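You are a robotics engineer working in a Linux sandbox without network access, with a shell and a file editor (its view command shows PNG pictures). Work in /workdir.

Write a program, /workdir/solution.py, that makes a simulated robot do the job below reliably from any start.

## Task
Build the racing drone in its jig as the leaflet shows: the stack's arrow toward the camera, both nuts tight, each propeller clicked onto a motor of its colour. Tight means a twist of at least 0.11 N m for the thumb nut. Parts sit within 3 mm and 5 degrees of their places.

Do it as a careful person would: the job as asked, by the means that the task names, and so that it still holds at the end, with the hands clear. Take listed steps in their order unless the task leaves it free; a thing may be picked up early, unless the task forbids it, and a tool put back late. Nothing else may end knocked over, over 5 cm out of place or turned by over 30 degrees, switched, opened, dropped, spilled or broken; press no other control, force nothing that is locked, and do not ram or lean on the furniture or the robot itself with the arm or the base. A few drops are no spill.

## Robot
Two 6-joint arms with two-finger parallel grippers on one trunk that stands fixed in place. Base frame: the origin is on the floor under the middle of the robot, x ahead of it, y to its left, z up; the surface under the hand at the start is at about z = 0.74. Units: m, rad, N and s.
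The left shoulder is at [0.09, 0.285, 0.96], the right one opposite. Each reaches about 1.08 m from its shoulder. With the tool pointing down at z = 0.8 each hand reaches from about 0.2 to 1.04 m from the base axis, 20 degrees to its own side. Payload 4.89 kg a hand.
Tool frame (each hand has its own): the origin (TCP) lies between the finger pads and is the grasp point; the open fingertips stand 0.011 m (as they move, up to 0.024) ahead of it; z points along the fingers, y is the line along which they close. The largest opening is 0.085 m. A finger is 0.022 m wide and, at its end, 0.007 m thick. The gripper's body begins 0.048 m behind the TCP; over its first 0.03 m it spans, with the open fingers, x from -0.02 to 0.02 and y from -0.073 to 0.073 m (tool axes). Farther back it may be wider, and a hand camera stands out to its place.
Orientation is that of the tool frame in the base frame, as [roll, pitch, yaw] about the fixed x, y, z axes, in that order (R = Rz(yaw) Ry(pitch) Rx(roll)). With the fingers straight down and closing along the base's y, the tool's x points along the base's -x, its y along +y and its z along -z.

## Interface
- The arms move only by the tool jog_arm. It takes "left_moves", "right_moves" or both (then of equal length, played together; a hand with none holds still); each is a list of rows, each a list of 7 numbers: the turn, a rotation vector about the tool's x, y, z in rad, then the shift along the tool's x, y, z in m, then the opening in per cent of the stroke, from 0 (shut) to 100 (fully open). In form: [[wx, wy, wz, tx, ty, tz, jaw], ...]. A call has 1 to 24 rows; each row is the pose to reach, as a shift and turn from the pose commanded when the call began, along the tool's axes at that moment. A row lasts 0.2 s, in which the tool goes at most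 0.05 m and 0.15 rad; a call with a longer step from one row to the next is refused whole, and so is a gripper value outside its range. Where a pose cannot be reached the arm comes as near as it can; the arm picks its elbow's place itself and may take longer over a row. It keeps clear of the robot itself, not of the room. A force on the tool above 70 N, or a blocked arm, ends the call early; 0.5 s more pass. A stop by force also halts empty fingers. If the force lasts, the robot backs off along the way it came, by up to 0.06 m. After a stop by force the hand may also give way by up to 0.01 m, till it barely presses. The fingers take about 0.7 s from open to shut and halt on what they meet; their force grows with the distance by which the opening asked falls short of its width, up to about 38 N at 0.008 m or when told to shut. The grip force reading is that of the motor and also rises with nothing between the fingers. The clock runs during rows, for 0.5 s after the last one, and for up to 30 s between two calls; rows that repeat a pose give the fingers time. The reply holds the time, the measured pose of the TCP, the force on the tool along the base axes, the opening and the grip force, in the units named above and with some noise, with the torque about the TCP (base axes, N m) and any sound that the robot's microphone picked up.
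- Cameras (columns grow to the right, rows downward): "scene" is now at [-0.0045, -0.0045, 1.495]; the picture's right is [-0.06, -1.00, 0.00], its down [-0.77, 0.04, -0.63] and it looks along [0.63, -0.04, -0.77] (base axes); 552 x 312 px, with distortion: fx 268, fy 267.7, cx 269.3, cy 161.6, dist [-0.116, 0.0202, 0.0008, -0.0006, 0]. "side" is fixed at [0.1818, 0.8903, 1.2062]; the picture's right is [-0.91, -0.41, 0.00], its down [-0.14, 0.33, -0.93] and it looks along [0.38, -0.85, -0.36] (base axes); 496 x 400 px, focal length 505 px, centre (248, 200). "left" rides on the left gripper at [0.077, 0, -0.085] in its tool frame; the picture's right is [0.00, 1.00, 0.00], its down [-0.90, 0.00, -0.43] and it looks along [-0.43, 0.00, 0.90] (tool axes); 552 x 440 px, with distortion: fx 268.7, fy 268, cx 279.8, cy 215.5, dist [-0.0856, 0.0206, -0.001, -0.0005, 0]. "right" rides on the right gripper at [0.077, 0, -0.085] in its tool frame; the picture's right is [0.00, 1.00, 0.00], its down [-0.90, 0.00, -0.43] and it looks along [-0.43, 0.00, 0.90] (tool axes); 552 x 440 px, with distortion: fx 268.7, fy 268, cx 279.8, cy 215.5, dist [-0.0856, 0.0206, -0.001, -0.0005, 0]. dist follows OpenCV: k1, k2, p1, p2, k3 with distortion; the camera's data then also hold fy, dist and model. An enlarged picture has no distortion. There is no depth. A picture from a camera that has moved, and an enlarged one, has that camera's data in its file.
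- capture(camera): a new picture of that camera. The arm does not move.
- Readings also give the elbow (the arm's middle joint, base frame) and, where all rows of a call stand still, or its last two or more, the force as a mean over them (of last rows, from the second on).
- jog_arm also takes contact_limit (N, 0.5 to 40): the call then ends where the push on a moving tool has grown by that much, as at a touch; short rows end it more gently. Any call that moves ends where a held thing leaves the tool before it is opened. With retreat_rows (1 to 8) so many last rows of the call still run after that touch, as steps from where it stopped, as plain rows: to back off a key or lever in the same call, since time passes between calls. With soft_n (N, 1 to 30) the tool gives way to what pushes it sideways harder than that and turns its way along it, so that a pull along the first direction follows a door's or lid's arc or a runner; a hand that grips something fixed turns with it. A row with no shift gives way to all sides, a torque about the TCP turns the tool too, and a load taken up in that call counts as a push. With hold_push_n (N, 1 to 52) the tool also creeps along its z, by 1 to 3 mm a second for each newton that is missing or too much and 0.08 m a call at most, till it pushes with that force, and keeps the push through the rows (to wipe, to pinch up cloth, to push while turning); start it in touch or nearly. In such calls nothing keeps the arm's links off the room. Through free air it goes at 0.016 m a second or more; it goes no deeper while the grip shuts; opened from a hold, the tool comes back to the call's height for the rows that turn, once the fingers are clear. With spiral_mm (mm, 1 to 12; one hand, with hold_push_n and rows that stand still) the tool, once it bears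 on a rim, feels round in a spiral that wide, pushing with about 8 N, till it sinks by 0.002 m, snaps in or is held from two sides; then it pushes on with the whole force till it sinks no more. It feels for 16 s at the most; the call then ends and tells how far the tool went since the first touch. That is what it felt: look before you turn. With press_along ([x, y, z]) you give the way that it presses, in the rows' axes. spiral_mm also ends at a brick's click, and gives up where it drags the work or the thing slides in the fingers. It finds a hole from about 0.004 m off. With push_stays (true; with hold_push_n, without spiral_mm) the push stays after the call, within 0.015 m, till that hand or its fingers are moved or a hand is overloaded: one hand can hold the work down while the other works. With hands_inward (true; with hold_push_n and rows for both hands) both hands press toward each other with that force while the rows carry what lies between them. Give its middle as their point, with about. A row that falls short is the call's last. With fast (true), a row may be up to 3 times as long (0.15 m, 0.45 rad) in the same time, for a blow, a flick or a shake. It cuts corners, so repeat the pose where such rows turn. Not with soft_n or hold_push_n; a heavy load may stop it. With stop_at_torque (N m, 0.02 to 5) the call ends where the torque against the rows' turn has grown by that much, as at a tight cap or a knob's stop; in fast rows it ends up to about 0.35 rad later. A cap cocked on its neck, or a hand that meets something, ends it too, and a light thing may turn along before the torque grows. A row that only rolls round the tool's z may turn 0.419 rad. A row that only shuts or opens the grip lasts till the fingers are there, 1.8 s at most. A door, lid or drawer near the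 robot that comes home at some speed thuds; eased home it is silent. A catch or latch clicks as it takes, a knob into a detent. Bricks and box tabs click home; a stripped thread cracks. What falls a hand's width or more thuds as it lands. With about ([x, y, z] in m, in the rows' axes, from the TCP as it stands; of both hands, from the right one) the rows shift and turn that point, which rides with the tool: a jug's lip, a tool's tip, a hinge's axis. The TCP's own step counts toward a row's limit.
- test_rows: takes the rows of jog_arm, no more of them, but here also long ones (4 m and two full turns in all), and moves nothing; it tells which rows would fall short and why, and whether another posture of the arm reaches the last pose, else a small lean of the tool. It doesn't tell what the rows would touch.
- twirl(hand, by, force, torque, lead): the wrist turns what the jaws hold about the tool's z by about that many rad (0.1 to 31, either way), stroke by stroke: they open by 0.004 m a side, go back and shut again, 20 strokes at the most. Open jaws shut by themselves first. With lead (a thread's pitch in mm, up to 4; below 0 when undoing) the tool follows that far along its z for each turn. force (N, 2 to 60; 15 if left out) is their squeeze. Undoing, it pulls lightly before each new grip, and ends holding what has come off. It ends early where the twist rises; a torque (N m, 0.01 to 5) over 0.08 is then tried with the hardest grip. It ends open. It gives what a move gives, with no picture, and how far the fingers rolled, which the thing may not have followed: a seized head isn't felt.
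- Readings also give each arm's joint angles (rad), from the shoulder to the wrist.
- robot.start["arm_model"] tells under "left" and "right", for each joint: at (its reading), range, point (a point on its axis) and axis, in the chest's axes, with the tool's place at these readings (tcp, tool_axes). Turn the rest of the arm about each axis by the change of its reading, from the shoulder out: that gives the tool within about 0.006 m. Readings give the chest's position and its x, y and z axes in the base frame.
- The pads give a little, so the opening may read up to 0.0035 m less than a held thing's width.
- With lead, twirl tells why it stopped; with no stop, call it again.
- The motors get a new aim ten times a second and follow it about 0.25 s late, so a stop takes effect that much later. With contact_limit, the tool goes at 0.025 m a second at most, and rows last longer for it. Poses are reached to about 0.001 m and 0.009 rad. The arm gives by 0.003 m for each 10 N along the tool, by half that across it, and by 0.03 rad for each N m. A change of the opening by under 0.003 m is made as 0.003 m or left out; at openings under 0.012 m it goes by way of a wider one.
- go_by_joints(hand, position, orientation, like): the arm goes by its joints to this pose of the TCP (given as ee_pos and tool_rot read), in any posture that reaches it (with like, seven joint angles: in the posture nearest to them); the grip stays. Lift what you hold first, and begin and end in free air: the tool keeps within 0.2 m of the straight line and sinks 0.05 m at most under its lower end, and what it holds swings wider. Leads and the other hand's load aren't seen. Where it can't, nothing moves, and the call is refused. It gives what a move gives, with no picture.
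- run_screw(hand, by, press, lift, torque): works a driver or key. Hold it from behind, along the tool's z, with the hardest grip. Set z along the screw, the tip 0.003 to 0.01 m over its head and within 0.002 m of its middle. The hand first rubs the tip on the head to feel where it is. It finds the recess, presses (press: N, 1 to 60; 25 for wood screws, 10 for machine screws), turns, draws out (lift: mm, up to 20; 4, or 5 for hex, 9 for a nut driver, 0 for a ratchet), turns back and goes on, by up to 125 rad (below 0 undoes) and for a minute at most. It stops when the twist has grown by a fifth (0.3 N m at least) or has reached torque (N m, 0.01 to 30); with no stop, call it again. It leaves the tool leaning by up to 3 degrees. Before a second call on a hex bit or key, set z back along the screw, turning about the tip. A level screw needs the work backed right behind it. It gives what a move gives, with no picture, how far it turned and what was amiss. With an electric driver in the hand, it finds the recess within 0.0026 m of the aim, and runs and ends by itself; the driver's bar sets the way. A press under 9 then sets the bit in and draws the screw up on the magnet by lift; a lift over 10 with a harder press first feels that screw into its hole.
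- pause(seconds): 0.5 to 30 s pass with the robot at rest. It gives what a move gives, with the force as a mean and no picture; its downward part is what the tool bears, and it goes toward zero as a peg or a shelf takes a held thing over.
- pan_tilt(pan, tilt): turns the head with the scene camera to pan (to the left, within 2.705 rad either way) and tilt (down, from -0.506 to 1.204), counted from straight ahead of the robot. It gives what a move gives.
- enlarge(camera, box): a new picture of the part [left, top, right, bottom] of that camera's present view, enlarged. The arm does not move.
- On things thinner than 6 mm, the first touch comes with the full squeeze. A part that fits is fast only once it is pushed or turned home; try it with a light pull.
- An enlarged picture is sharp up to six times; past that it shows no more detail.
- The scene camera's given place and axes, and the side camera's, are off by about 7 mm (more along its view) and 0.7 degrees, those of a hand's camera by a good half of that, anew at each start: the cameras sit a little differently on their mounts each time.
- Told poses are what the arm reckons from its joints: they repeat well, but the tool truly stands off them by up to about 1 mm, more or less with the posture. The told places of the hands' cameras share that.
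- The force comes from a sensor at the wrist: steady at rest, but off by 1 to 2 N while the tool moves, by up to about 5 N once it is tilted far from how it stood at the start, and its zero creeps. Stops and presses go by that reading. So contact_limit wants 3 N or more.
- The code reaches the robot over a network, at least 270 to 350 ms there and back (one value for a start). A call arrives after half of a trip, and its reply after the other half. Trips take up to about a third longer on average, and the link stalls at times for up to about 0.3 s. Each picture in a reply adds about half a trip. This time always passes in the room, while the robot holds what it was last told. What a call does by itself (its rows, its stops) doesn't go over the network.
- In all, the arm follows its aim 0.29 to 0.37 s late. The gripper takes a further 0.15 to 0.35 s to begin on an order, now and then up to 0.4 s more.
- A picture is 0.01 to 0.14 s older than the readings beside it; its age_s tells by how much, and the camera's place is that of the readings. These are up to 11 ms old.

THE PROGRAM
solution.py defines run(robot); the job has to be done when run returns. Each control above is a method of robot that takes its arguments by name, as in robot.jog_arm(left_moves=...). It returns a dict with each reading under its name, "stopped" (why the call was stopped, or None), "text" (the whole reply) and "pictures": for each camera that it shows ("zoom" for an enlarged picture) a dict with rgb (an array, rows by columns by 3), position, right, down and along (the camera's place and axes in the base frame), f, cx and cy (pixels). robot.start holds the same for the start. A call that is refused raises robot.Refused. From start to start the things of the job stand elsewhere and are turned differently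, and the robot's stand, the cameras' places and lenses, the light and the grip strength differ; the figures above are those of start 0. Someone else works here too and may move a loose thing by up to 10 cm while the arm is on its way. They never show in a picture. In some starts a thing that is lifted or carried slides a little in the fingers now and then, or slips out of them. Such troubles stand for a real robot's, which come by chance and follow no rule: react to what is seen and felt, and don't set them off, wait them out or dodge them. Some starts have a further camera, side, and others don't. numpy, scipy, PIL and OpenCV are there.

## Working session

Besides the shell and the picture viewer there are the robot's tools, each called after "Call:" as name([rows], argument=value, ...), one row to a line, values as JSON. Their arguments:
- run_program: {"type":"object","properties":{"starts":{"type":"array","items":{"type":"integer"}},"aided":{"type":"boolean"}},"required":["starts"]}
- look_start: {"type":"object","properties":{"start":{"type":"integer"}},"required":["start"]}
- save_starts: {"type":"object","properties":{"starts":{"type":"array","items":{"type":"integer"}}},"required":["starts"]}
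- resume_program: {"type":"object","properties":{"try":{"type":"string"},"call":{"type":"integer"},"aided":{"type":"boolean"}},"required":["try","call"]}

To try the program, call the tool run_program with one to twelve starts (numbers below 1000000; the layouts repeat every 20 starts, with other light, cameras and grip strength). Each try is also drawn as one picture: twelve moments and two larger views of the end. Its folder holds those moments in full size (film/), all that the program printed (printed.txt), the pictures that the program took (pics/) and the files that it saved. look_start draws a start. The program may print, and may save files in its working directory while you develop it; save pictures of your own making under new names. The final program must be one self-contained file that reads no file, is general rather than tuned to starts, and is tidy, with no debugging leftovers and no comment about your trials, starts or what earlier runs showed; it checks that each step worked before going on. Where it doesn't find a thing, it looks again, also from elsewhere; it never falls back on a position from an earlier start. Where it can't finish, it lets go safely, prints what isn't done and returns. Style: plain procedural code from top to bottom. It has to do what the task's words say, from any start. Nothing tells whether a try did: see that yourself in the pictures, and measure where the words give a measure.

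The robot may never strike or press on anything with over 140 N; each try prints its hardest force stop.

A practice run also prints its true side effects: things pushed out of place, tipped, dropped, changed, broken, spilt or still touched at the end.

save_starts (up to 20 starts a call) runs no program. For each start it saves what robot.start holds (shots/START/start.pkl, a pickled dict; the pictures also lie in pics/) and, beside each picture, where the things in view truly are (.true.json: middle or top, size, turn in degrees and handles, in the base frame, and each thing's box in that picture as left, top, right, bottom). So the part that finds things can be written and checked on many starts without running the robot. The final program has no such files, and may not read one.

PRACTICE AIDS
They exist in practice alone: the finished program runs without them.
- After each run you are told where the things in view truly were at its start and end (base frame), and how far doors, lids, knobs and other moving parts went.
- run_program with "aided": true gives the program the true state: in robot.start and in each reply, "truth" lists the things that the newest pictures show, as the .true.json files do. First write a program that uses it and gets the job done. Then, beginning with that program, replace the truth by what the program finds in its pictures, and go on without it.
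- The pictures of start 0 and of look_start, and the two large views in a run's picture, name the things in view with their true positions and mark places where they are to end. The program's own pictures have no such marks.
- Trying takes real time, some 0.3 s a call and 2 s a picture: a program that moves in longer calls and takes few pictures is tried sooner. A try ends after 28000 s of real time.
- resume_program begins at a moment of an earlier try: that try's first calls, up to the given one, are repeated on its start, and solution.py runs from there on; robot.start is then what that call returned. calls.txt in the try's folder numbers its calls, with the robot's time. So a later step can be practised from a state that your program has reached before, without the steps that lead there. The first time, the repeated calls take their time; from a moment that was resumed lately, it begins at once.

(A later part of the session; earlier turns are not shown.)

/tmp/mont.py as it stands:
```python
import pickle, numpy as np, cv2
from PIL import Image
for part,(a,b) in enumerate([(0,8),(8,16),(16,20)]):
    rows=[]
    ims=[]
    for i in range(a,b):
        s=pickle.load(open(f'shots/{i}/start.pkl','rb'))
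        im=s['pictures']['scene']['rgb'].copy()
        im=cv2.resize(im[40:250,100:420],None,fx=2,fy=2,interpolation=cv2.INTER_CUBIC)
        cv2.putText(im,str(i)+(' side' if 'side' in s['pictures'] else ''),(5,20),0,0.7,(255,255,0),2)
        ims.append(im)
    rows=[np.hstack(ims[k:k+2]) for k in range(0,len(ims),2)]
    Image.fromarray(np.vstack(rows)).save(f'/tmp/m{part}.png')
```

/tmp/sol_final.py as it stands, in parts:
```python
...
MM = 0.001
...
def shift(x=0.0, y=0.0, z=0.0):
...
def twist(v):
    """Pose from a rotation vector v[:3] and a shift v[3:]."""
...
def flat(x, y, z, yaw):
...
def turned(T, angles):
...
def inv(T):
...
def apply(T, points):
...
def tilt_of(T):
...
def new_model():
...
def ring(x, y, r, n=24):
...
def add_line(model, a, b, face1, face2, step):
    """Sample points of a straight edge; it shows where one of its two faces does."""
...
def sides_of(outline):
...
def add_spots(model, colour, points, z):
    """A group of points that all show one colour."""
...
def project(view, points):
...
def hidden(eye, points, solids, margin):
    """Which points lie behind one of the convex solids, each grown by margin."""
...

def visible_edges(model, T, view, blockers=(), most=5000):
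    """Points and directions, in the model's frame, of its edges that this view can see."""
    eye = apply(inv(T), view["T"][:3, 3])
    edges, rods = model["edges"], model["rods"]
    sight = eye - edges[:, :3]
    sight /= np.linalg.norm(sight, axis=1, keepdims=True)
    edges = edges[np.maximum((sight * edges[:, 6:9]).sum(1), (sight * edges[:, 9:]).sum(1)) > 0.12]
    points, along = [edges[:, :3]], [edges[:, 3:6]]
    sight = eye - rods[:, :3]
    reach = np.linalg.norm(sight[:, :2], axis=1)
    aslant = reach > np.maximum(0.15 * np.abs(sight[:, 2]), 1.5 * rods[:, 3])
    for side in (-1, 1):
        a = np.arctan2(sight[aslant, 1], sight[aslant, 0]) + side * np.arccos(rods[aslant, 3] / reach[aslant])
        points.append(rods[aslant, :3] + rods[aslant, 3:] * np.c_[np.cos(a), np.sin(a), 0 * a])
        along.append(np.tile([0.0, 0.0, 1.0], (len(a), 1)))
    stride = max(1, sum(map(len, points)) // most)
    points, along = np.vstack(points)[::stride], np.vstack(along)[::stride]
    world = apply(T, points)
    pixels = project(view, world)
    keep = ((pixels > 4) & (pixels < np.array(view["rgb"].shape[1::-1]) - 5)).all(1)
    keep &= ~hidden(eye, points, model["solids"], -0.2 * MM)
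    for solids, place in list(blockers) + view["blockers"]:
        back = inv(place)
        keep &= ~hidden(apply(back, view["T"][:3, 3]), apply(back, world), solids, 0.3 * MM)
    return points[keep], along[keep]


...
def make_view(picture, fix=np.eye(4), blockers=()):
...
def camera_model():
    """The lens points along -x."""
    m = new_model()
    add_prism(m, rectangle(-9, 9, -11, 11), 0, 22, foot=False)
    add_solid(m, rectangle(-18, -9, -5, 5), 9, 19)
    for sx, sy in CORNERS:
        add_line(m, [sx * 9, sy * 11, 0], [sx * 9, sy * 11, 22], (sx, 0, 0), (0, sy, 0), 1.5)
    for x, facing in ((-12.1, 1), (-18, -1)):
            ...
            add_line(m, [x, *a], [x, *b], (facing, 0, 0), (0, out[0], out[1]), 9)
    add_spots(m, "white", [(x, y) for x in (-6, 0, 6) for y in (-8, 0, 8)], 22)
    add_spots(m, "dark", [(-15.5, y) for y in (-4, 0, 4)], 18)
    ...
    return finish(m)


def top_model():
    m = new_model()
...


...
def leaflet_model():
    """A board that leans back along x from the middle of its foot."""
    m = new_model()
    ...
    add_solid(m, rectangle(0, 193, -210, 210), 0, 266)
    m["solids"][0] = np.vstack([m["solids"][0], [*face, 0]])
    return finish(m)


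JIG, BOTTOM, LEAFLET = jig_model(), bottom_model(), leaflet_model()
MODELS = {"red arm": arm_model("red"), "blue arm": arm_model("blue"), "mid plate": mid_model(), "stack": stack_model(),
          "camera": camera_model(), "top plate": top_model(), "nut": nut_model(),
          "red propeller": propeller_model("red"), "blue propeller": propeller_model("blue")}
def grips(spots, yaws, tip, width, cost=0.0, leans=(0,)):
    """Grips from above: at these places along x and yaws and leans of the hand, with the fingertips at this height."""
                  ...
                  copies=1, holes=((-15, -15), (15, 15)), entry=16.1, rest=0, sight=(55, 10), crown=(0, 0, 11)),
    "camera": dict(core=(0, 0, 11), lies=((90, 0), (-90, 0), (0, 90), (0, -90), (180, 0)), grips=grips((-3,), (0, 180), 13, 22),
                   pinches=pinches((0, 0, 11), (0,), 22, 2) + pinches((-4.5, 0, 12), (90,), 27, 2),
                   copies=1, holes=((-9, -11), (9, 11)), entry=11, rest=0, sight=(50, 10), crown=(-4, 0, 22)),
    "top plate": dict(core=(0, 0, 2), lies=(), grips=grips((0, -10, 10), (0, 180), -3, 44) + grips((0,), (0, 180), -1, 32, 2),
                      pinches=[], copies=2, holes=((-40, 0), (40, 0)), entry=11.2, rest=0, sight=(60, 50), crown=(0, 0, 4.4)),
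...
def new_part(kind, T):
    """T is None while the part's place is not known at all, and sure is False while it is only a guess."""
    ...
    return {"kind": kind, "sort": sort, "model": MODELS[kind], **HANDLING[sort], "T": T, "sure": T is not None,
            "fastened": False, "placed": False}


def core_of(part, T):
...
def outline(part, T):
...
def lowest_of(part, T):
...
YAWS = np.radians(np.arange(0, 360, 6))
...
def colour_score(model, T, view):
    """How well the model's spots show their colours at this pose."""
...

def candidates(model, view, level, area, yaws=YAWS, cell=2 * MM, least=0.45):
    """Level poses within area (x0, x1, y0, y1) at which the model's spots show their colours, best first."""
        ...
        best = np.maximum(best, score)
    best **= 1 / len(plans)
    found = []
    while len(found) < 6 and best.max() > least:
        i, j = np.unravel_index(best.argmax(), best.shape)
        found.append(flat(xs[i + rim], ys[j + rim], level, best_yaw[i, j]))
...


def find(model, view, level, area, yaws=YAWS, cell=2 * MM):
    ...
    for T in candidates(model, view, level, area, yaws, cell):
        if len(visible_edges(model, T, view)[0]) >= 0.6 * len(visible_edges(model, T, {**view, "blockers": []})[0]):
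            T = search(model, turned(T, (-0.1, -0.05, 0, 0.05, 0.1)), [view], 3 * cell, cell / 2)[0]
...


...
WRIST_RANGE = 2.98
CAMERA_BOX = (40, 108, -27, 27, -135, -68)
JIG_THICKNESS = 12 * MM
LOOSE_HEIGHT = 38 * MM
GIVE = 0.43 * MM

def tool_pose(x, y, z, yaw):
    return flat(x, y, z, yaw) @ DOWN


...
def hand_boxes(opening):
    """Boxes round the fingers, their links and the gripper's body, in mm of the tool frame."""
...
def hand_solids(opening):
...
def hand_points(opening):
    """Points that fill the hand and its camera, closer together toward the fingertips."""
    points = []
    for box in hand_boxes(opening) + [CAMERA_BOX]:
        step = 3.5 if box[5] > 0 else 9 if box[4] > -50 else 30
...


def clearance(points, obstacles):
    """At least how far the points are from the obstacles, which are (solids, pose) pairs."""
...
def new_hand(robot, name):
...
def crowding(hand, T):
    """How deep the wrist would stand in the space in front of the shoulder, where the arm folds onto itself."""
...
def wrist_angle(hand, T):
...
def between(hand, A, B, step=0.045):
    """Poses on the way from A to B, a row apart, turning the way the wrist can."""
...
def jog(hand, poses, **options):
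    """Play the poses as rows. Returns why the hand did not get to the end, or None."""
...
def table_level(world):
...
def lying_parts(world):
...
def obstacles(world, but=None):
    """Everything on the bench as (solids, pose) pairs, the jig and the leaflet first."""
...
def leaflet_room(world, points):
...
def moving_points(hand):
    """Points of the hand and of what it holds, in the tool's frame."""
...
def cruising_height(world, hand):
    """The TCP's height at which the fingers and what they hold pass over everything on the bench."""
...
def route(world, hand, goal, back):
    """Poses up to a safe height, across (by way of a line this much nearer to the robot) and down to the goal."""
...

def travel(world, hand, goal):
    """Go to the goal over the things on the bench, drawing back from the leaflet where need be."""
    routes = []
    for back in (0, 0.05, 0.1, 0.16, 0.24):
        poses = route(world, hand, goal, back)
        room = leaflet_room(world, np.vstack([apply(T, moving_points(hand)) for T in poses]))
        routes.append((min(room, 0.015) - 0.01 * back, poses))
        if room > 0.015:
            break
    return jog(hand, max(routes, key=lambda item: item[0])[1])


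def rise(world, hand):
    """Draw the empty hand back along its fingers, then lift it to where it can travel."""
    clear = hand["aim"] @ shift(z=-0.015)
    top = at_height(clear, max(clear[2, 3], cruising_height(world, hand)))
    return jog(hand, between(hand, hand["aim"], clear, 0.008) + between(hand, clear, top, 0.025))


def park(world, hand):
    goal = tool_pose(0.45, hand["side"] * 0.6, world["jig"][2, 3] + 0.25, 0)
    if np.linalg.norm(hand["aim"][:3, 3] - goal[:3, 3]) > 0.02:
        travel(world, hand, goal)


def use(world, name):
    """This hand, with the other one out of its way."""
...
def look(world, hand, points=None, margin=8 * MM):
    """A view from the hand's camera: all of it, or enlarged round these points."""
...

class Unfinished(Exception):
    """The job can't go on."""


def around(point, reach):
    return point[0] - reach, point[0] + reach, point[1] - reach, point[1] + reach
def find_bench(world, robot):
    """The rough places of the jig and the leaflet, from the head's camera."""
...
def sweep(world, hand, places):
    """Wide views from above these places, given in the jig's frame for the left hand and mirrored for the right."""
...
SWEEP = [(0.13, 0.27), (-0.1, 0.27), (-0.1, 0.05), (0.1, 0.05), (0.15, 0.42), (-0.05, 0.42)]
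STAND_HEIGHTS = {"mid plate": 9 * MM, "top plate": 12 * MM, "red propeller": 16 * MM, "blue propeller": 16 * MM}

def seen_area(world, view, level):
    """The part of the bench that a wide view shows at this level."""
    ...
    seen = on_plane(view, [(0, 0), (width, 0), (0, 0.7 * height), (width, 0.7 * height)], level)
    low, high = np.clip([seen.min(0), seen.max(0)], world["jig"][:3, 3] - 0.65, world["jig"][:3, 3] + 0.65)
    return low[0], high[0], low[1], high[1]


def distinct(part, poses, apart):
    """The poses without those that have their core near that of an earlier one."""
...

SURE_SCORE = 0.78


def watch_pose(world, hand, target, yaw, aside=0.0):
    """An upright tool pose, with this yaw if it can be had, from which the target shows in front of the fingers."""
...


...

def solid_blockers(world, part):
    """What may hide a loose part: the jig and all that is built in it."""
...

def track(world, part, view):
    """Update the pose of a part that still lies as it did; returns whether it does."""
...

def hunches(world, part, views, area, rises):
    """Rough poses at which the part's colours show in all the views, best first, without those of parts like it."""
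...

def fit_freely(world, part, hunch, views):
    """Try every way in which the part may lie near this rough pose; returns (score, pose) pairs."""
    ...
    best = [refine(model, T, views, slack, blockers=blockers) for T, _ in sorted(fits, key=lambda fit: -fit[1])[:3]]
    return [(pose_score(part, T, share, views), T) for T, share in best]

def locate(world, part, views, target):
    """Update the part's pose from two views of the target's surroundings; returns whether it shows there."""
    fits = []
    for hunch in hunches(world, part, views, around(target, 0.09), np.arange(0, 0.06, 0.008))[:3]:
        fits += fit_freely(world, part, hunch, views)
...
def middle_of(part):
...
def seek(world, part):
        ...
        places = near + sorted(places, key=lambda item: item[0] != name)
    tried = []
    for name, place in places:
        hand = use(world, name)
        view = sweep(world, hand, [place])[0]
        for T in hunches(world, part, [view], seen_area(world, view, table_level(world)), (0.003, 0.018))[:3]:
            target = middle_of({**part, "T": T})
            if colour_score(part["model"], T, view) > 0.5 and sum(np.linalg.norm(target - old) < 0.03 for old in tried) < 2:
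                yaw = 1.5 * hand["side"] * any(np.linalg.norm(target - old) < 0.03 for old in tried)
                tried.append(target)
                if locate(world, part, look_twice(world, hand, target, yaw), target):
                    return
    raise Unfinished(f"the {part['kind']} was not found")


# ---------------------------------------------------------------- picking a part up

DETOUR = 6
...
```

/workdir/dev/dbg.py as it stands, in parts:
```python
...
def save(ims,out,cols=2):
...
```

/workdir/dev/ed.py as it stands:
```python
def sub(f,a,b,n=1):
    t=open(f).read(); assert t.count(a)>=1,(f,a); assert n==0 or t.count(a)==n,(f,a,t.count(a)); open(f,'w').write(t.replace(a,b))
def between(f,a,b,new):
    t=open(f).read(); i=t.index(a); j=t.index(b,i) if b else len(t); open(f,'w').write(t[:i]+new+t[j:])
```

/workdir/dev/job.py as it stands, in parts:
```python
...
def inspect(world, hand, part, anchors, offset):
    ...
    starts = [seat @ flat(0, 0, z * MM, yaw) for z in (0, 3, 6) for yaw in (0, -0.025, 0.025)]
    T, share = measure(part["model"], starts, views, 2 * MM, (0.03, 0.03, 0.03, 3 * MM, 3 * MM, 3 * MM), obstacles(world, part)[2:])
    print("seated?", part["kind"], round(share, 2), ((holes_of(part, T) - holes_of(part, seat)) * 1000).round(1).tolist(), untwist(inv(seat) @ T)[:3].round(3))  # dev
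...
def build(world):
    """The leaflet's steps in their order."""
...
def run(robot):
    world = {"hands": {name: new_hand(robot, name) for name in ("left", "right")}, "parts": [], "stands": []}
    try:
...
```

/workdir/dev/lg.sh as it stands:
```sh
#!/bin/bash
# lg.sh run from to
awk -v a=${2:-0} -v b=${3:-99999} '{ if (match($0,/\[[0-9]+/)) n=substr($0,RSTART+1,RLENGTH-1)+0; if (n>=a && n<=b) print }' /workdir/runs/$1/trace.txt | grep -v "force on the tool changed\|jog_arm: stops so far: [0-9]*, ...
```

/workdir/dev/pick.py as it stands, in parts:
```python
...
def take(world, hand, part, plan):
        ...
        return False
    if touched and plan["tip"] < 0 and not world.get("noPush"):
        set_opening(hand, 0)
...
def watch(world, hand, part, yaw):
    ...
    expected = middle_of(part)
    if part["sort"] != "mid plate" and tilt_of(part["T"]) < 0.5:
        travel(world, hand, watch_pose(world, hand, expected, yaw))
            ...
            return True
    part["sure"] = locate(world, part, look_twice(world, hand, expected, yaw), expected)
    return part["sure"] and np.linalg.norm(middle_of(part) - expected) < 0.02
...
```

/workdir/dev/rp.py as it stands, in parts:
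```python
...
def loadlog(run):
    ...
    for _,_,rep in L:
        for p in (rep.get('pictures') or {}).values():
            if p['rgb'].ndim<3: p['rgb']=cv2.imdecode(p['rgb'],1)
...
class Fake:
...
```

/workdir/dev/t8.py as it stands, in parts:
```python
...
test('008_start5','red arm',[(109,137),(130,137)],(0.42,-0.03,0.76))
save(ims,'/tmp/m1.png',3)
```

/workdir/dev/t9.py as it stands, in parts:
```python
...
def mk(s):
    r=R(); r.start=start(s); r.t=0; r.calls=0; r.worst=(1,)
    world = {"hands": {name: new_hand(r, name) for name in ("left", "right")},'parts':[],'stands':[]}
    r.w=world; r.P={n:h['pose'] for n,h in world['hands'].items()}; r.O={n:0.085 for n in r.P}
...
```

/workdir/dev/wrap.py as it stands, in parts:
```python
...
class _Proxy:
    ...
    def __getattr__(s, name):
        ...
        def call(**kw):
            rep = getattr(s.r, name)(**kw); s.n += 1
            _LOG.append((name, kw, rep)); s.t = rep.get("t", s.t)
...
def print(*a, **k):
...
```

View /workdir/start0/pics/000_scene.png

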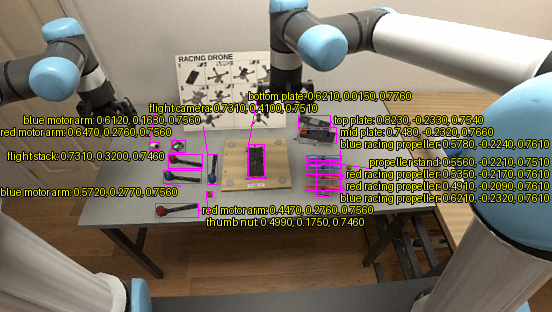

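```bash
cd /workdir; ls; ls runs; cat dev/dbg.py; cd dev; ./lg.sh 012_start10 0 260 150 | head -120
```

```text
bak1
dev
pics
runs
shots
solution.py
start0
002_start8
003_start8
004_start0
005_start16
006_start16
007_start13
007_start2
007_start8
008_start0
008_start5
008_start6
009_start0
009_start13
009_start15
009_start2
009_start5
009_start8
010_start13
011_start13
012_start0
012_start10
012_start15
012_start3
012_start6
from geo import *
from PIL import Image
import pickle
np.set_printoptions(precision=4,suppress=True,linewidth=170)
def overlay(view,items,up=2,spread=1.0,blockers=()):
    im=cv2.resize(view['rgb'],None,fx=up,fy=up,interpolation=cv2.INTER_CUBIC)
    for model,T in items:
        P,A=visible_edges(model,T,view,blockers)
        if not len(P): continue
        px,n=edge_pixels(view,T,P,A); off,cl=match_edges(view,px,n,spread)
        for p,o,c in zip(px,off,cl):
            q=((p+0.5)*up-0.5)*16
            cv2.circle(im,(int(q[0]),int(q[1])),20,(0,255,0) if abs(o)<1 and c>0.4 else (255,0,255),-1,cv2.LINE_AA,4)
    return im
def save(ims,out,cols=2):
    from mont import mont
    mont(ims,out,cols,1,False)
[3 7s] jig right 0.91 0.92 [ 0.0067 -0.0048 -0.0004 0.58 -0.1357 0.7511]
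[6 16s] jig right 0.86 0.87 [-0.0053 -0.002 -0.0012 0.5755 -0.1365 0.751 ]
[8 21s] jig right 0.83 0.85 [ 0.0007 0.0046 0.0034 0.5774 -0.1327 0.7522]
[8 21s] fix [ -5.97 -5.35 0.75 -1.06 -1.87 -1.45 577.65 -135.31 -3.22] rms 0.44
[15 35s] jig left 0.82 0.9 [-0.0024 0.0043 0.0078 0.5743 -0.1356 0.7517]
[18 44s] jig left 0.86 0.9 [ 0.0005 -0.0064 0.0078 0.5788 -0.1365 0.7518]
[20 48s] jig left 0.83 0.86 [ 0.007 0.0034 0.0066 0.5765 -0.1329 0.7513]
[20 48s] fix [ -3.5 -6.4 3.09 -0.88 0.3 0.27 576.55 -135.15 2.22] rms 0.73
[24 54s] seen red arm [[0.607, 0.082], [0.778, 0.345]] [0.68, 0.77, 0.83, 0.91, 0.93]
[24 54s] seen blue arm [[0.405, 0.176], [0.42, 0.027]] [0.79, 0.86, 0.88, 0.89, 0.9]
[24 54s] seen mid plate [[0.587, -0.266]] [0.5, 0.57, 0.61, 0.61, 0.65]
[24 54s] seen stack [[0.654, 0.109]] [0.45, 0.64, 0.82, 0.94]
[24 54s] seen camera [[0.671, 0.039]] [0.52, 0.57, 0.71, 0.91, 0.92]
[24 54s] seen top plate [[0.715, -0.391]] [0.6, 0.61, 0.69, 0.7, 0.99]
[24 54s] seen nut [[0.388, -0.18], [0.387, -0.295]] [0.95, 0.96, 0.97, 0.98, 0.98]
[24 54s] seen red propeller [[0.422, -0.391], [0.465, -0.391]] [0.68, 0.92, 0.93, 0.95, 0.98]
[24 54s] seen blue propeller [[0.554, -0.389], [0.509, -0.391]] [0.92, 0.95, 0.95, 0.95, 0.97]
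[24 54s] cwd /workdir/runs/012_start10 10
[24 54s] === fall blue arm (90, 0)
[26 72s] track blue arm 0.86 0.83 [0.0007 0.0001 0.8432 0.406 0.176 0.74 ]
[26 72s] take blue arm left cost 14.5 gap 0.005 [-0.512 -0.512 -1.509 0.128 0.011 0.034] [0.4826 0.2791 0.7739]
[30 82s] aside blue arm 0.033 [-0.026 0.916 0.054 0.482 0.274 0.765]
[34 94s] === now pick
[40 100s] locate blue arm [0.88, 0.88, 0.88] [1.2528 1.2409 1.2843 0.4556 0.1449 0.7454]
[45 111s] locate blue arm [0.9, 0.9, 0.9] [1.2517 1.2381 1.288 0.4556 0.1448 0.7459]
[46 111s] take blue arm left cost 6.6 gap 0.005 [-0.512 -0.512 -1.509 0.128 0.011 0.034] [0.4823 0.2732 0.7659]
[50 130s] aside blue arm 0.035 [ 0.03 -0.654 0.087 0.473 0.271 0.774]
[60 150s] locate blue arm [0.87, 0.87, 0.87] [ 0.0017 -0.0032 1.6557 0.496 0.145 0.7394]
[63 161s] track blue arm 0.9 0.84 [ 0.0002 -0.0003 1.6553 0.4957 0.145 0.74 ]
[64 161s] take blue arm left cost 0.4 gap 0.005 [ 0. -0. 0. 0.085 0. 0.025] [0.4885 0.2297 0.7653]
[68 169s] in hand [0.88, 0.9, 0.88] 0.88 [-1.7 -3.3 0.4 0. -0.4 0. ] open 0.0121
[70 171s] in hand [0.85, 0.85, 0.87] 0.85 [-1.7 2.1 -0.1 0. -0.1 0.2] open 0.0121
[70 171s] aside blue arm 0.035 [0.002 0.004 1.655 0.488 0.229 0.765]
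[74 183s] === fall nut (90, 0)
[77 189s] track nut 0.97 0.93 [ 0. 0. 1.7802 0.3872 -0.1802 0.74 ]
[77 189s] take nut right cost 16.6 gap 0.005 [-0.512 -0.512 -1.509 0. 0.016 0.026] [ 0.3719 -0.1834 0.7664]
[78 193s] RESYNC [ 8.9 110.2 33.6 -29.4 -1.4 -16.6] [-1.4 -0.2 0. ]
[79 194s] RESYNC [-0. 0. 0. 0. -0. 15.] [-1.5 -0.1 0. ]
[79 194s] === now pick
[85 201s] locate nut [0.96, 0.96, 0.97] [-0.0222 0.0415 -1.3638 0.3869 -0.1801 0.7403]
[88 205s] track nut 0.96 0.93 [-0.0001 -0. -1.3241 0.3874 -0.1807 0.74 ]
[89 205s] take nut right cost 0.2 gap 0.005 [ 0. -0. -0. -0. -0. 0.029] [ 0.3874 -0.1807 0.7692]
[93 212s] in hand [0.85, 0.83, 0.92] 0.85 [ 0. -0.1 -0. -1.1 -0.1 0. ] open 0.0167
[95 215s] in hand [0.88, 0.89, 0.95] 0.88 [ 0. -0.7 -0. -0. 0. 0. ] open 0.0167
[95 215s] aside nut 0.025 [-0. 0.001 0.247 0.418 -0.515 0.77 ]
[99 228s] === fall camera (0, -90)
[102 235s] track camera 0.93 0.93 [-0. -0.0002 -1.4948 0.6699 0.0387 0.74 ]
[102 235s] take camera left cost 14.6 gap 0.005 [0. 0.916 0. 0.017 0. 0.024] [0.6712 0.0212 0.7644]
[106 247s] aside camera 0.026 [-0.488 -0.526 -1.437 0.554 0.31 0.775]
[110 258s] === now pick
[116 266s] locate camera [0.61, 0.92, 0.92] [-2.1852 -0.0831 -2.1789 0.5449 0.2952 0.7582]
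[121 275s] locate camera [0.65, 0.97, 0.97] [-2.1665 -0.059 -2.1705 0.5448 0.2953 0.7583]
[122 275s] take camera left cost 6.6 gap 0.005 [ 1.01 -0. 2.975 0.013 -0. 0.028] [0.5732 0.2972 0.7716]
[126 290s] aside camera 0.034 [ 0.03 -0.654 0.089 0.563 0.284 0.768]
[136 309s] locate camera [0.63, 0.63, 0.9] [-2.2392 -0.0774 -2.0985 0.5625 0.2834 0.7543]
[141 318s] locate camera [0.64, 0.64, 0.94] [-2.1832 -0.0851 -2.152 0.5631 0.2834 0.7525]
[142 318s] take camera left cost 6.6 gap 0.005 [ 1.01 -0. 2.975 0.013 -0. 0.028] [0.59 0.2857 0.7713]
[146 334s] aside camera 0.034 [ 0.032 -0.654 0.096 0.583 0.264 0.768]
[156 354s] locate camera [0.0, 0.25, 0.38, 0.45] [ 1.2251 -2.6719 0.1681 0.7436 0.2159 0.7606]
[160 370s] locate camera [0.09, 0.11, 0.13, 0.13] [-0.5043 1.402 0.6899 0.7777 0.3189 0.8088]
[164 387s] locate camera [0.13, 0.21, 0.23, 0.31] [-0.4463 1.8389 -1.639 0.8953 0.1791 0.7983]
[170 406s] locate camera [0.33, 0.35, 0.47, 0.48] [-0.8694 -1.3297 1.2979 0.9924 0.3444 0.79 ]
[174 423s] locate camera [0.31, 0.35, 0.38, 0.4] [-1.6329 0.3103 -0.6312 0.9239 0.4016 0.8061]
[178 441s] locate camera [0.0, 0.0, 0.0, 0.0] [0. 0. 0.5236 0.959 0.0049 0.787 ]
[184 459s] locate camera [0.4, 0.48, 0.49, 0.5] [-1.2566 -0.8343 -1.3335 0.7524 0.2486 0.7683]
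[188 476s] locate camera [0.44, 0.47, 0.49, 0.52] [-1.0239 1.6092 0.9316 0.7294 0.2595 0.8035]
[192 492s] locate camera [0.0, 0.32, 0.39, 0.41] [-1.4578 -1.435 -1.5352 0.7854 0.2991 0.744 ]
[195] jog_arm: stopped in row 9 (left hand): the force on the tool passed its limit at 171 N (the readings are from after the stop)
[197 517s] RESYNC [60.5 65. -0.1 3.3 12.2 17.1] [-0.3 0.8 0.1]
[198 517s] locate camera [0.0, 0.0, 0.12, 0.12] [ 1.3715 -1.3711 1.3405 0.9609 0.2054 0.8086]
[202 539s] locate camera [0.23, 0.26, 0.27, 0.29] [-0.2414 -1.6436 -0.5712 0.8348 0.2355 0.8048]
[206 560s] locate camera [0.47, 0.71, 0.73, 0.87] [ 0.1418 2.9864 -0.0049 0.7509 -0.1886 0.7709]
[208 575s] SHORT right [ 0.7677 -0.1903 0.7759] 6 row 5 (row 5: joint 3 at its end (1 is at the shoulder); short by 0.035 m and 0.052 rad; another pos
[209 580s] RESYNC [-5.6 -2. -0.6 1.5 -0.1 -3.3] [-0.8 0. 0.5]
[212 583s] locate camera [0.45, 0.54, 0.59, 0.65] [ 0.2255 2.1126 -1.9685 0.7421 -0.1713 0.7769]
[218 601s] locate camera [0.0, 0.57, 0.64, 0.72] [-1.5618 -0.0243 -0.0222 0.779 -0.163 0.7776]
[223 619s] locate camera [0.14, 0.35, 0.35, 0.43] [ 0.0743 -1.7 0.3575 0.7137 -0.2503 0.8024]
[226] jog_arm: stopped in row 5 (right hand): the force on the tool passed its limit at 71 N (the readings are from after the stop)
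[229 641s] locate camera [0.0, 0.0, 0.0, 0.0] [ 0. 0. -1.4661 0.9344 -0.2139 0.787 ]
[230 652s] RESYNC [17.6 12. 1.5 1.5 -0.6 -8.5] [-9.6 -1.7 7.2]
[232 655s] RESYNC [ 0.6 33. 0.4 9.6 0.5 1.7] [-42.4 -1. 10.3]
[233 655s] locate camera [0.0, 0.0, 0.0, 0.0] [-0. -0. -3.0369 0.8124 -0.2262 0.747 ]
[234 666s] RESYNC [ -5.6 -35. -0.5 -13.2 -0.5 6.3] [-1.2 -0.1 0.3]
[237 668s] locate camera [0.41, 0.44, 0.54, 0.57] [ 0.71 1.8542 1.5241 0.8224 -0.4447 0.7809]
[240] jog_arm: stopped in row 5 (right hand): the force on the tool passed its limit at 70 N (the readings are from after the stop)
[242] jog_arm: stopped in row 7 (right hand): the force on the tool passed its limit at 70 N (the readings are from after the stop)
[243 688s] locate camera [0.0, 0.0, 0.0, 0.0] [ 0. 0. 2.0944 0.9353 -0.1611 0.771 ]
[244] jog_arm: stopped in row 3 (right hand): the force on the tool passed its limit at 84 N (the readings are from after the stop)
[246] jog_arm: stopped in row 3 (right hand): the force on the tool passed its limit at 73 N (the readings are from after the stop)
[247 701s] locate camera [0.0, 0.0, 0.0, 0.0] [ 0. 0. 2.3038 1.034 -0.0381 0.779 ]
[248 712s] RESYNC [ 50.9 94.9 32.1 -3.5 20. -38. ] [-0.5 -0.2 0.3]
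[251 715s] locate camera [0.0, 0.0, 0.0, 0.0] [ 0. 0. 2.5133 0.7996 -0.183 0.755 ]
[254] jog_arm: stopped in row 6 (right hand): the force on the tool passed its limit at 70 N (the readings are from after the stop)
[256] jog_arm: stopped in row 10 (right hand): the force on the tool passed its limit at 99 N (the readings are from after the stop)
[257 732s] locate camera [0.0, 0.43, 0.43, 0.48] [-0.165 0.0954 -1.8442 0.906 -0.319 0.7639]
[258 744s] RESYNC [ 4.6 57. -0.7 -0.9 -0.2 -13.2] [-0.3 -0.1 0.5]
```

```bash
cd /workdir/dev; cat mont.py; python3 - <<'E'
from rp import *
ims=[]
for run,ns in (('012_start10',(101,114,116,134,136,139,152,154)),('012_start6',(38,40,58,60,78,80,94,96))):
    L=loadlog(run)
    for n in ns:
        while not L[n][2].get('pictures'): n+=1
        im=list(L[n][2]['pictures'].values())[0]['rgb'][60:260,150:400].copy(); im=cv2.resize(im,None,fx=1.3,fy=1.3); cv2.putText(im,str(n),(4,20),0,0.7,(255,255,0),2); ims.append(im)
save(ims,'/tmp/m1.png',4)
E
```

```text
import sys,numpy as np,cv2
from PIL import Image
def mont(files,out,cols=3,scale=1.0,label=True):
    ims=[]
    for f in files:
        im=np.array(Image.open(f).convert('RGB')) if isinstance(f,str) else f
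        if scale!=1: im=cv2.resize(im,None,fx=scale,fy=scale,interpolation=cv2.INTER_CUBIC if scale>1 else cv2.INTER_AREA)
        if label and isinstance(f,str): cv2.putText(im,f.split('/')[-1][:-4],(4,16),0,0.5,(255,255,0),1)
        ims.append(im)
    H=max(i.shape[0] for i in ims);W=max(i.shape[1] for i in ims)
    rows=(len(ims)+cols-1)//cols
    M=np.zeros((rows*H,min(cols,len(ims))*W,3),np.uint8)
    for k,i in enumerate(ims): M[k//cols*H:k//cols*H+i.shape[0],k%cols*W:k%cols*W+i.shape[1]]=i
    Image.fromarray(M).save(out)
if __name__=='__main__':
    mont(sys.argv[4:],sys.argv[1],int(sys.argv[2]),float(sys.argv[3]))
```

View /tmp/m1.png

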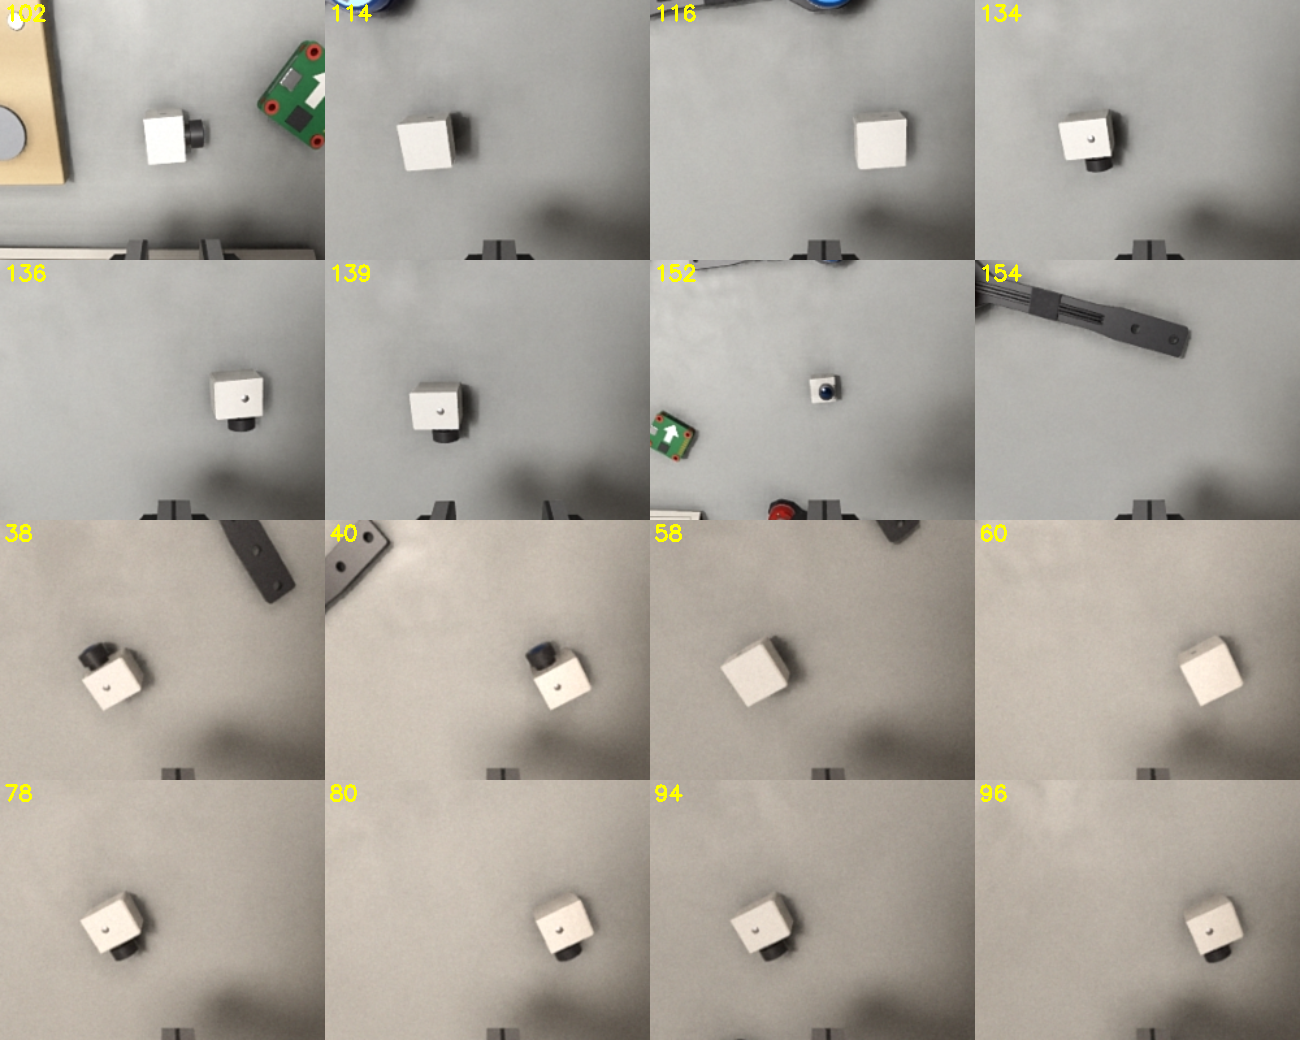

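```bash
cd /workdir/dev; python3 - <<'E'
from ed import *
sub('pick.py',' and not world.get("noPush")','')
sub('parts.py','grips((0,), (0, 180), -1, 32, 2)','grips((0,), (0, 180), -1, 32, 4)')
# wall, wrist
sub('parts.py','"""A board that leans back along x from the middle of its foot."""','"""A board that leans back along x from the middle of its foot. The room behind it is out of bounds."""')
sub('parts.py','''    m["solids"][0] = np.vstack([m["solids"][0], [*face, 0]])
''','''    m["solids"][0] = np.vstack([m["solids"][0], [*face, 0]])
    m["solids"].append(np.array([[-1, 0, 0, -0.22]]))
''')
sub('motion.py','''CAMERA_BOX = (40, 108, -27, 27, -135, -68)
''','''CAMERA_BOX = (40, 108, -27, 27, -135, -68)
WRIST_BOX = (-70, 70, -70, 70, -330, -230)
''')
sub('motion.py','hand_boxes(opening) + [CAMERA_BOX]','hand_boxes(opening) + [CAMERA_BOX, WRIST_BOX]')
sub('motion.py','"""Points that fill the hand and its camera,','"""Points that fill the hand, its camera and the wrist,')
between('motion.py','def travel(world','def rise(','''def travel(world, hand, goal):
    """Go to the goal over the things on the bench, drawing back from the leaflet where need be.

    Returns why the hand did not get there, or None.
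    """
    routes, body = [], moving_points(hand)
    for back in (0, 0.05, 0.1, 0.16, 0.24):
        poses = route(world, hand, goal, back)
        routes.append((leaflet_room(world, np.vstack([apply(T, body) for T in poses])), back, poses))
        if routes[-1][0] > 0.015:
            break
    room, _, poses = max(routes, key=lambda item: min(item[0], 0.015) - 0.01 * item[1])
    if room < min(0, leaflet_room(world, apply(hand["aim"], body))) - 2 * MM:
        print("NO WAY", room, goal[:3, 3])  # dev
        return "no way past the leaflet"
    stopped = jog(hand, poses)
    if "passed its limit" in (stopped or ""):
        world["bumps"] += 1
        if world["bumps"] == 2:
            raise Unfinished("the arm meets something that it does not know of")
    return stopped


''')
sub('setup.py','''class Unfinished(Exception):
    """The job can't go on."""


''','')
sub('motion.py','''def tool_pose(x''','''class Unfinished(Exception):
    """The job can't go on."""


def tool_pose(x''')
sub('job.py','"parts": [], "stands": []}','"parts": [], "stands": [], "bumps": 0}')
sub('t9.py',"'parts':[],'stands':[]}","'parts':[],'stands':[],'bumps':0}")
# hidden candidates
sub('geo.py','''def visible_edges(model''','''def covered(view, points, blockers=(), margin=0.3 * MM):
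    """Which points the view's own blockers, or these further ones, keep out of its sight."""
    gone = np.zeros(len(points), bool)
    for solids, place in list(blockers) + view["blockers"]:
        gone |= hidden(apply(inv(place), view["T"][:3, 3]), apply(inv(place), points), solids, margin)
    return gone


def visible_edges(model''')
between('geo.py','''    keep &= ~hidden(eye, points, model["solids"], -0.2 * MM)''','''    return points[keep], along[keep]''','''    keep &= ~hidden(eye, points, model["solids"], -0.2 * MM) & ~covered(view, world, blockers)
''')
sub('vision.py','''    best **= 1 / len(plans)
''','''    best **= 1 / len(plans)
    likely = best > least
    best[likely] *= ~covered(view, grid[rim:rim + nx, rim:rim + ny][likely] + (0, 0, level), margin=3 * MM)
''')
sub('vision.py','''def candidates(model''','''def in_sight(model, T, view):
    """The share of the model's edges that the view's blockers leave in sight."""
    return len(visible_edges(model, T, view)[0]) / (len(visible_edges(model, T, {**view, "blockers": []})[0]) + 1)


def candidates(model''')
sub('vision.py','''len(visible_edges(model, T, view)[0]) >= 0.6 * len(visible_edges(model, T, {**view, "blockers": []})[0])''','''in_sight(model, T, view) > 0.6''')
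between('setup.py','''    low, high = np.clip([seen.min''','''    return low[0]''','''    low, high = np.clip([seen.min(0), seen.max(0)], *(world["jig"][:3, 3] + np.array(WORK_AREA)))
''')
sub('setup.py','''STAND_HEIGHTS =''','''WORK_AREA = [(-0.3, -0.56, 0), (0.33, 0.56, 0)]
STAND_HEIGHTS =''')
# camera
sub('parts.py','''    add_spots(m, "white", [(x, y) for x in (-6, 0, 6)''','''    for side in (-1, 1):
        for a, b, _ in sides_of(ring(0, 14, 1.4, 8)):
            add_line(m, [a[0], 11.5 * side, a[1]], [b[0], 11.5 * side, b[1]], (0, side, 0), (0, side, 0), 9)
    add_spots(m, "white", [(x, y) for x in (-6, 0, 6)''')
sub('parts.py','''def top_model():''','''def lens_up_spots():
    """How the camera shows while it lies on its back."""
    m = new_model()
    add_spots(m, "white", [(7, -8), (7, 0), (7, 8), (2, -9), (2, 9), (-8, -9), (-8, 9)], 18)
    add_spots(m, "dark", ring(-3, 0, 3, 4), 26)
    add_spots(m, "not white", [p for s in (-16, 16) for t in (-8, 8) for p in ((s, t), (t, s))], 18)
    return m


def top_model():''')
sub('parts.py','(0, 90), (0, -90), (180, 0))','(0, 90), (180, 0))')
sub('parts.py','''            "fastened": False, "placed": False}''','''            "guises": [MODELS[kind]] + [lens_up_spots()] * (kind == "camera"), "fastened": False, "placed": False}''')
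between('seek.py','def watch_pose(','def solid_blockers(','''def go_and_watch(world, hand, target, yaw, aside=0.0):
    """Go where the target shows in front of the fingers, at this yaw if it can be had; returns whether the hand got there."""
    options = []
    for change in np.radians(np.arange(-160, 181, 20)):
        for back in (0, 0.015, 0.03, 0.05, 0.07, 0.09):
            T = tool_pose(*target[:2], cruising_height(world, hand), yaw + change) @ shift(-back, aside)
            if abs(wrist_angle(hand, T)) < WRIST_RANGE:
                options.append((abs(change) + 20 * abs(back - 0.03) + 150 * max(0, crowding(hand, T) - 0.01), T))
    for _, T in sorted(options, key=lambda option: option[0]):
        if leaflet_room(world, apply(T, hand_points(0.07)[::5])) > 0.01:
            return travel(world, hand, T) in (None, "out of reach")
    return False


def look_twice(world, hand, target, yaw, points=None):
    """Views of the target from two places a little to either side, as far as the hand can get there."""
    return [look(world, hand, points, 15 * MM) for aside in (0.03, -0.03) if go_and_watch(world, hand, target, yaw, aside)]


''')
between('seek.py','def hunches(','def fit_freely(','''def hunches(world, part, views, area, rises, least=0.0):
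    """Rough poses at which the part's colours show in all the views, best first, without those of parts like it."""
    kinds = (part["kind"], part["kind"].replace("arm", "propeller"))
    twins = [point for other in lying_parts(world) if other["kind"] in kinds and other is not part and other["sure"]
             for point in apply(other["T"], other["model"]["spots"][0][1])]
    found = []
    for guise in part["guises"]:
        for height in rises:
            for T in candidates(guise, views[0], table_level(world) + height, area, least=0.3):
                pixel = project(views[0], core_of(part, T))
                scale = views[0]["K"][0, 0] / np.linalg.norm(core_of(part, T) - views[0]["T"][:3, 3])
                if all(np.linalg.norm(project(views[0], twin) - pixel) > 9 * MM * scale for twin in twins):
                    found.append((np.mean([colour_score(guise, T, view) for view in views]), T))
    return distinct(part, [T for score, T in sorted(found, key=lambda item: -item[0]) if score > least], 0.014)


def pose_score(world, part, T, share, views):
    """How sure a fit is. It has to be in sight and rest on something; of a fallen part, its main colour may do."""
    floating = (lowest_of(part, T) > table_level(world) + 0.022
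                and clearance(outline(part, T), obstacles(world, part) + obstacles(world)[:1]) > 6 * MM)
    if floating or np.mean([in_sight(part["model"], T, view) for view in views]) < 0.5:
        return 0.0
    looks, fallen = [(part["model"], T)], tilt_of(T) > 0.6
    if fallen:
        level = flat(*core_of(part, T), np.arctan2(T[1, 0], T[0, 0])) @ shift(*np.multiply(part["core"], -MM))
        looks = [({"spots": part["model"]["spots"][:1]}, T)]
        looks += [(guise, S) for guise in part["guises"] for S in turned(level, YAWS[::5] if abs(T[2, 0]) > 0.7 else [0])]
    colour = max(np.mean([colour_score(guise, S, view) for view in views]) for guise, S in looks)
    return np.sqrt(share * colour) - 0.03 * fallen


''')
sub('seek.py','obstacles(world, part) + obstacles(world)[:1]','obstacles(world, part)')
sub('seek.py','pose_score(part, T, share, views), T)','pose_score(world, part, T, share, views), T)')
sub('seek.py','''    fits = []
    for hunch in hunches(''','''    if len(views) < 2:
        return False
    fits = []
    for hunch in hunches(''')
between('seek.py','''    tried = []
''',None,'''    tried = []
    for name, place in places:
        hand = use(world, name)
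        view = sweep(world, hand, [place])[0]
        poses = hunches(world, part, [view], seen_area(world, view, table_level(world)), (0.003, 0.018), 0.5)[:3]
        if not tried and part["T"] is not None:
            poses.insert(1, part["T"])
        for T in poses:
            target = middle_of({**part, "T": T})
            visits = sum(np.linalg.norm(target - old) < 0.03 for old in tried)
            if visits < 2 and len(tried) < MOST_CLOSE_LOOKS:
                tried.append(target)
                if locate(world, part, look_twice(world, hand, target, 1.5 * hand["side"] * visits), target):
                    return
    raise Unfinished(f"the {part['kind']} was not found")
''')
sub('seek.py','SURE_SCORE = 0.78\n','SURE_SCORE = 0.78\nMOST_CLOSE_LOOKS = 20\n')
between('pick.py','''    if part["sort"] != "mid plate" and tilt_of''','''    part["sure"] = locate(''','''    if part["sort"] != "mid plate" and tilt_of(part["T"]) < 0.5 and go_and_watch(world, hand, expected, yaw):
        if track(world, part, look(world, hand)):
            return True
''')
# watchdog
sub('wrap.py','''            rep = getattr(s.r, name)(**kw); s.n += 1''','''            if s.t > s.limit: raise RuntimeError("watchdog")
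            rep = getattr(s.r, name)(**kw); s.n += 1''')
sub('wrap.py','s.n = 0\n','s.n = 0; s.limit = s.t + 2000\n')
E
cat > t10.py <<'E'
# offline check of locate on the fallen camera
from rp import *
import build as B, time, re
B.build(['geo','parts','vision','motion','setup','seek','pick','job'],False,'/tmp/sol_final.py')
G={}; exec(open('/tmp/sol_final.py').read(),G); globals().update({k:v for k,v in G.items() if not k.startswith('__')})
def mkworld(run,L):
    r=Fake(L); world={"hands": {name: new_hand(r, name) for name in ("left", "right")},'parts':[],'stands':[],'bumps':0}
    find_bench(world,r)
    fx=[np.array(l.split('[')[2].split(']')[0].split(),float)/1000 for l in open(f'/workdir/runs/{run}/trace.txt') if '] fix' in l]
    for n,f in zip(('right','left'),fx): world['hands'][n]['fix']=twist(f[:6]); world['jig']=flat(*f[6:8],0.752,f[8])
    return world
def getview(world,L,n):
    name,kw,rep=L[n]; h=world['hands'][kw['camera']]; v=make_view(list(rep['pictures'].values())[0],h['fix'])
    v['tool']=v['told']@inv(h['mount']); v['blockers']=[(hand_solids(rep.get(h['name']+'_opening',0)),v['tool']),(LEAFLET['solids'],world['leaflet'])]; return v
if __name__=='__main__':
  for run,cases in (('012_start10',[((114,116),(0.545,0.295)),((134,136),(0.5625,0.283)),((139,141),(0.5625,0.283)),((204,206),(0.75,-0.19)),((152,),None)]),('012_start6',[((38,40),0),((43,45),0),((78,80),0),((94,96),0),((58,60),0)]),('012_start0',[((89,),None)])):
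    L=loadlog(run); w=mkworld(run,L)
    for ns,tg in cases:
        vs=[getview(w,L,n) for n in ns]; p=new_part('camera',None); t=time.time()
        if tg is None:
            hs=hunches(w,p,vs,seen_area(w,vs[0],0.74),(0.003,0.018),0.5); print(run,ns,'hunches',[(T[:3,3].round(3).tolist(),round(float(max(colour_score(g,T,vs[0]) for g in p['guises'])),2)) for T in hs]); continue
        if tg==0: tg=(vs[0]['tool']@shift(0.03,-0.03))[:2,3]
        fits=[]
        for h in hunches(w,p,vs,around(tg,0.09),np.arange(0,0.06,0.008))[:1]: fits+=fit_freely(w,p,h,vs)
        print(run,ns,[(round(float(s),2),T[2,:3].round(1).tolist(),round(lowest_of(p,T),4)) for s,T in fits],round(time.time()-t))
E
python3 t10.py
```

```text
012_start10 (114, 116) [(0.67, [-1.0, -0.0, 0.0], np.float64(0.7492)), (0.66, [-1.0, -0.0, -0.0], np.float64(0.749)), (0.47, [0.2, 0.1, 1.0], np.float64(0.7433))] 4
012_start10 (134, 136) [(0.89, [0.0, 1.0, -0.0], np.float64(0.7403)), (0.89, [0.0, 1.0, -0.0], np.float64(0.7403)), (0.83, [-0.2, -0.0, -1.0], np.float64(0.7419))] 4
012_start10 (139, 141) [(0.9, [0.0, 1.0, -0.0], np.float64(0.739)), (0.9, [0.0, 1.0, -0.0], np.float64(0.739)), (0.9, [0.0, 1.0, -0.0], np.float64(0.739))] 4
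012_start10 (204, 206) [(0.63, [-0.1, 1.0, -0.2], np.float64(0.7693)), (0.62, [-0.1, 1.0, -0.2], np.float64(0.769)), (0.58, [-0.0, 0.1, -1.0], np.float64(0.7888))] 4
012_start10 (152,) hunches [([0.732, 0.13, 0.758], 0.87), ([0.6, 0.262, 0.743], 0.87), ([0.598, 0.262, 0.758], 0.87), ([0.742, 0.052, 0.758], 0.8), ([0.736, 0.122, 0.743], 0.79), ([0.484, 0.106, 0.743], 0.78), ([0.636, 0.126, 0.758], 0.78), ([0.644, 0.122, 0.743], 0.77), ([0.718, 0.306, 0.758], 0.75), ([0.728, 0.308, 0.743], 0.75), ([0.756, 0.34, 0.743], 0.74), ([0.744, 0.336, 0.758], 0.74), ([0.742, 0.138, 0.743], 0.72), ([0.734, 0.022, 0.758], 0.65), ([0.756, 0.138, 0.758], 0.64), ([0.746, 0.328, 0.743], 0.63), ([0.506, 0.052, 0.743], 0.62), ([0.628, 0.124, 0.743], 0.59)]
012_start6 (38, 40) [(0.84, [0.0, 1.0, -0.0], np.float64(0.7388)), (0.83, [0.0, 1.0, -0.0], np.float64(0.7388)), (0.84, [0.0, -0.0, 1.0], np.float64(0.7387))] 4
012_start6 (43, 45) [(0.85, [0.0, 1.0, -0.0], np.float64(0.7392)), (0.85, [0.0, 1.0, -0.0], np.float64(0.7392)), (0.82, [0.0, -0.0, 1.0], np.float64(0.7388))] 4
012_start6 (78, 80) [(0.85, [-0.0, -1.0, -0.0], np.float64(0.7387)), (0.84, [-0.0, -1.0, -0.0], np.float64(0.7388)), (0.85, [-0.0, -1.0, -0.0], np.float64(0.7387))] 4
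012_start6 (94, 96) [(0.83, [-0.0, -1.0, -0.0], np.float64(0.7393)), (0.83, [0.0, -1.0, -0.0], np.float64(0.7393)), (0.83, [0.2, 1.0, -0.0], np.float64(0.7383))] 4
012_start6 (58, 60) [(0.67, [-1.0, -0.0, -0.0], np.float64(0.7487)), (0.67, [-1.0, -0.0, -0.0], np.float64(0.7487)), (0.71, [-1.0, -0.0, 0.0], np.float64(0.7488))] 4
012_start0 (89,) hunches [([0.587, 0.403, 0.758], 0.87), ([0.589, 0.403, 0.743], 0.84), ([0.721, 0.331, 0.743], 0.77), ([0.699, 0.427, 0.758], 0.73), ([0.711, 0.333, 0.758], 0.72), ([0.709, 0.427, 0.743], 0.72), ([0.801, 0.023, 0.758], 0.71), ([0.689, 0.393, 0.743], 0.7), ([0.679, 0.395, 0.758], 0.69), ([0.447, 0.331, 0.743], 0.67), ([0.449, 0.333, 0.758], 0.66), ([0.747, 0.307, 0.743], 0.65), ([0.803, 0.005, 0.758], 0.61), ([0.615, 0.233, 0.743], 0.55), ([0.805, 0.047, 0.758], 0.54), ([0.451, 0.317, 0.743], 0.53)]
```

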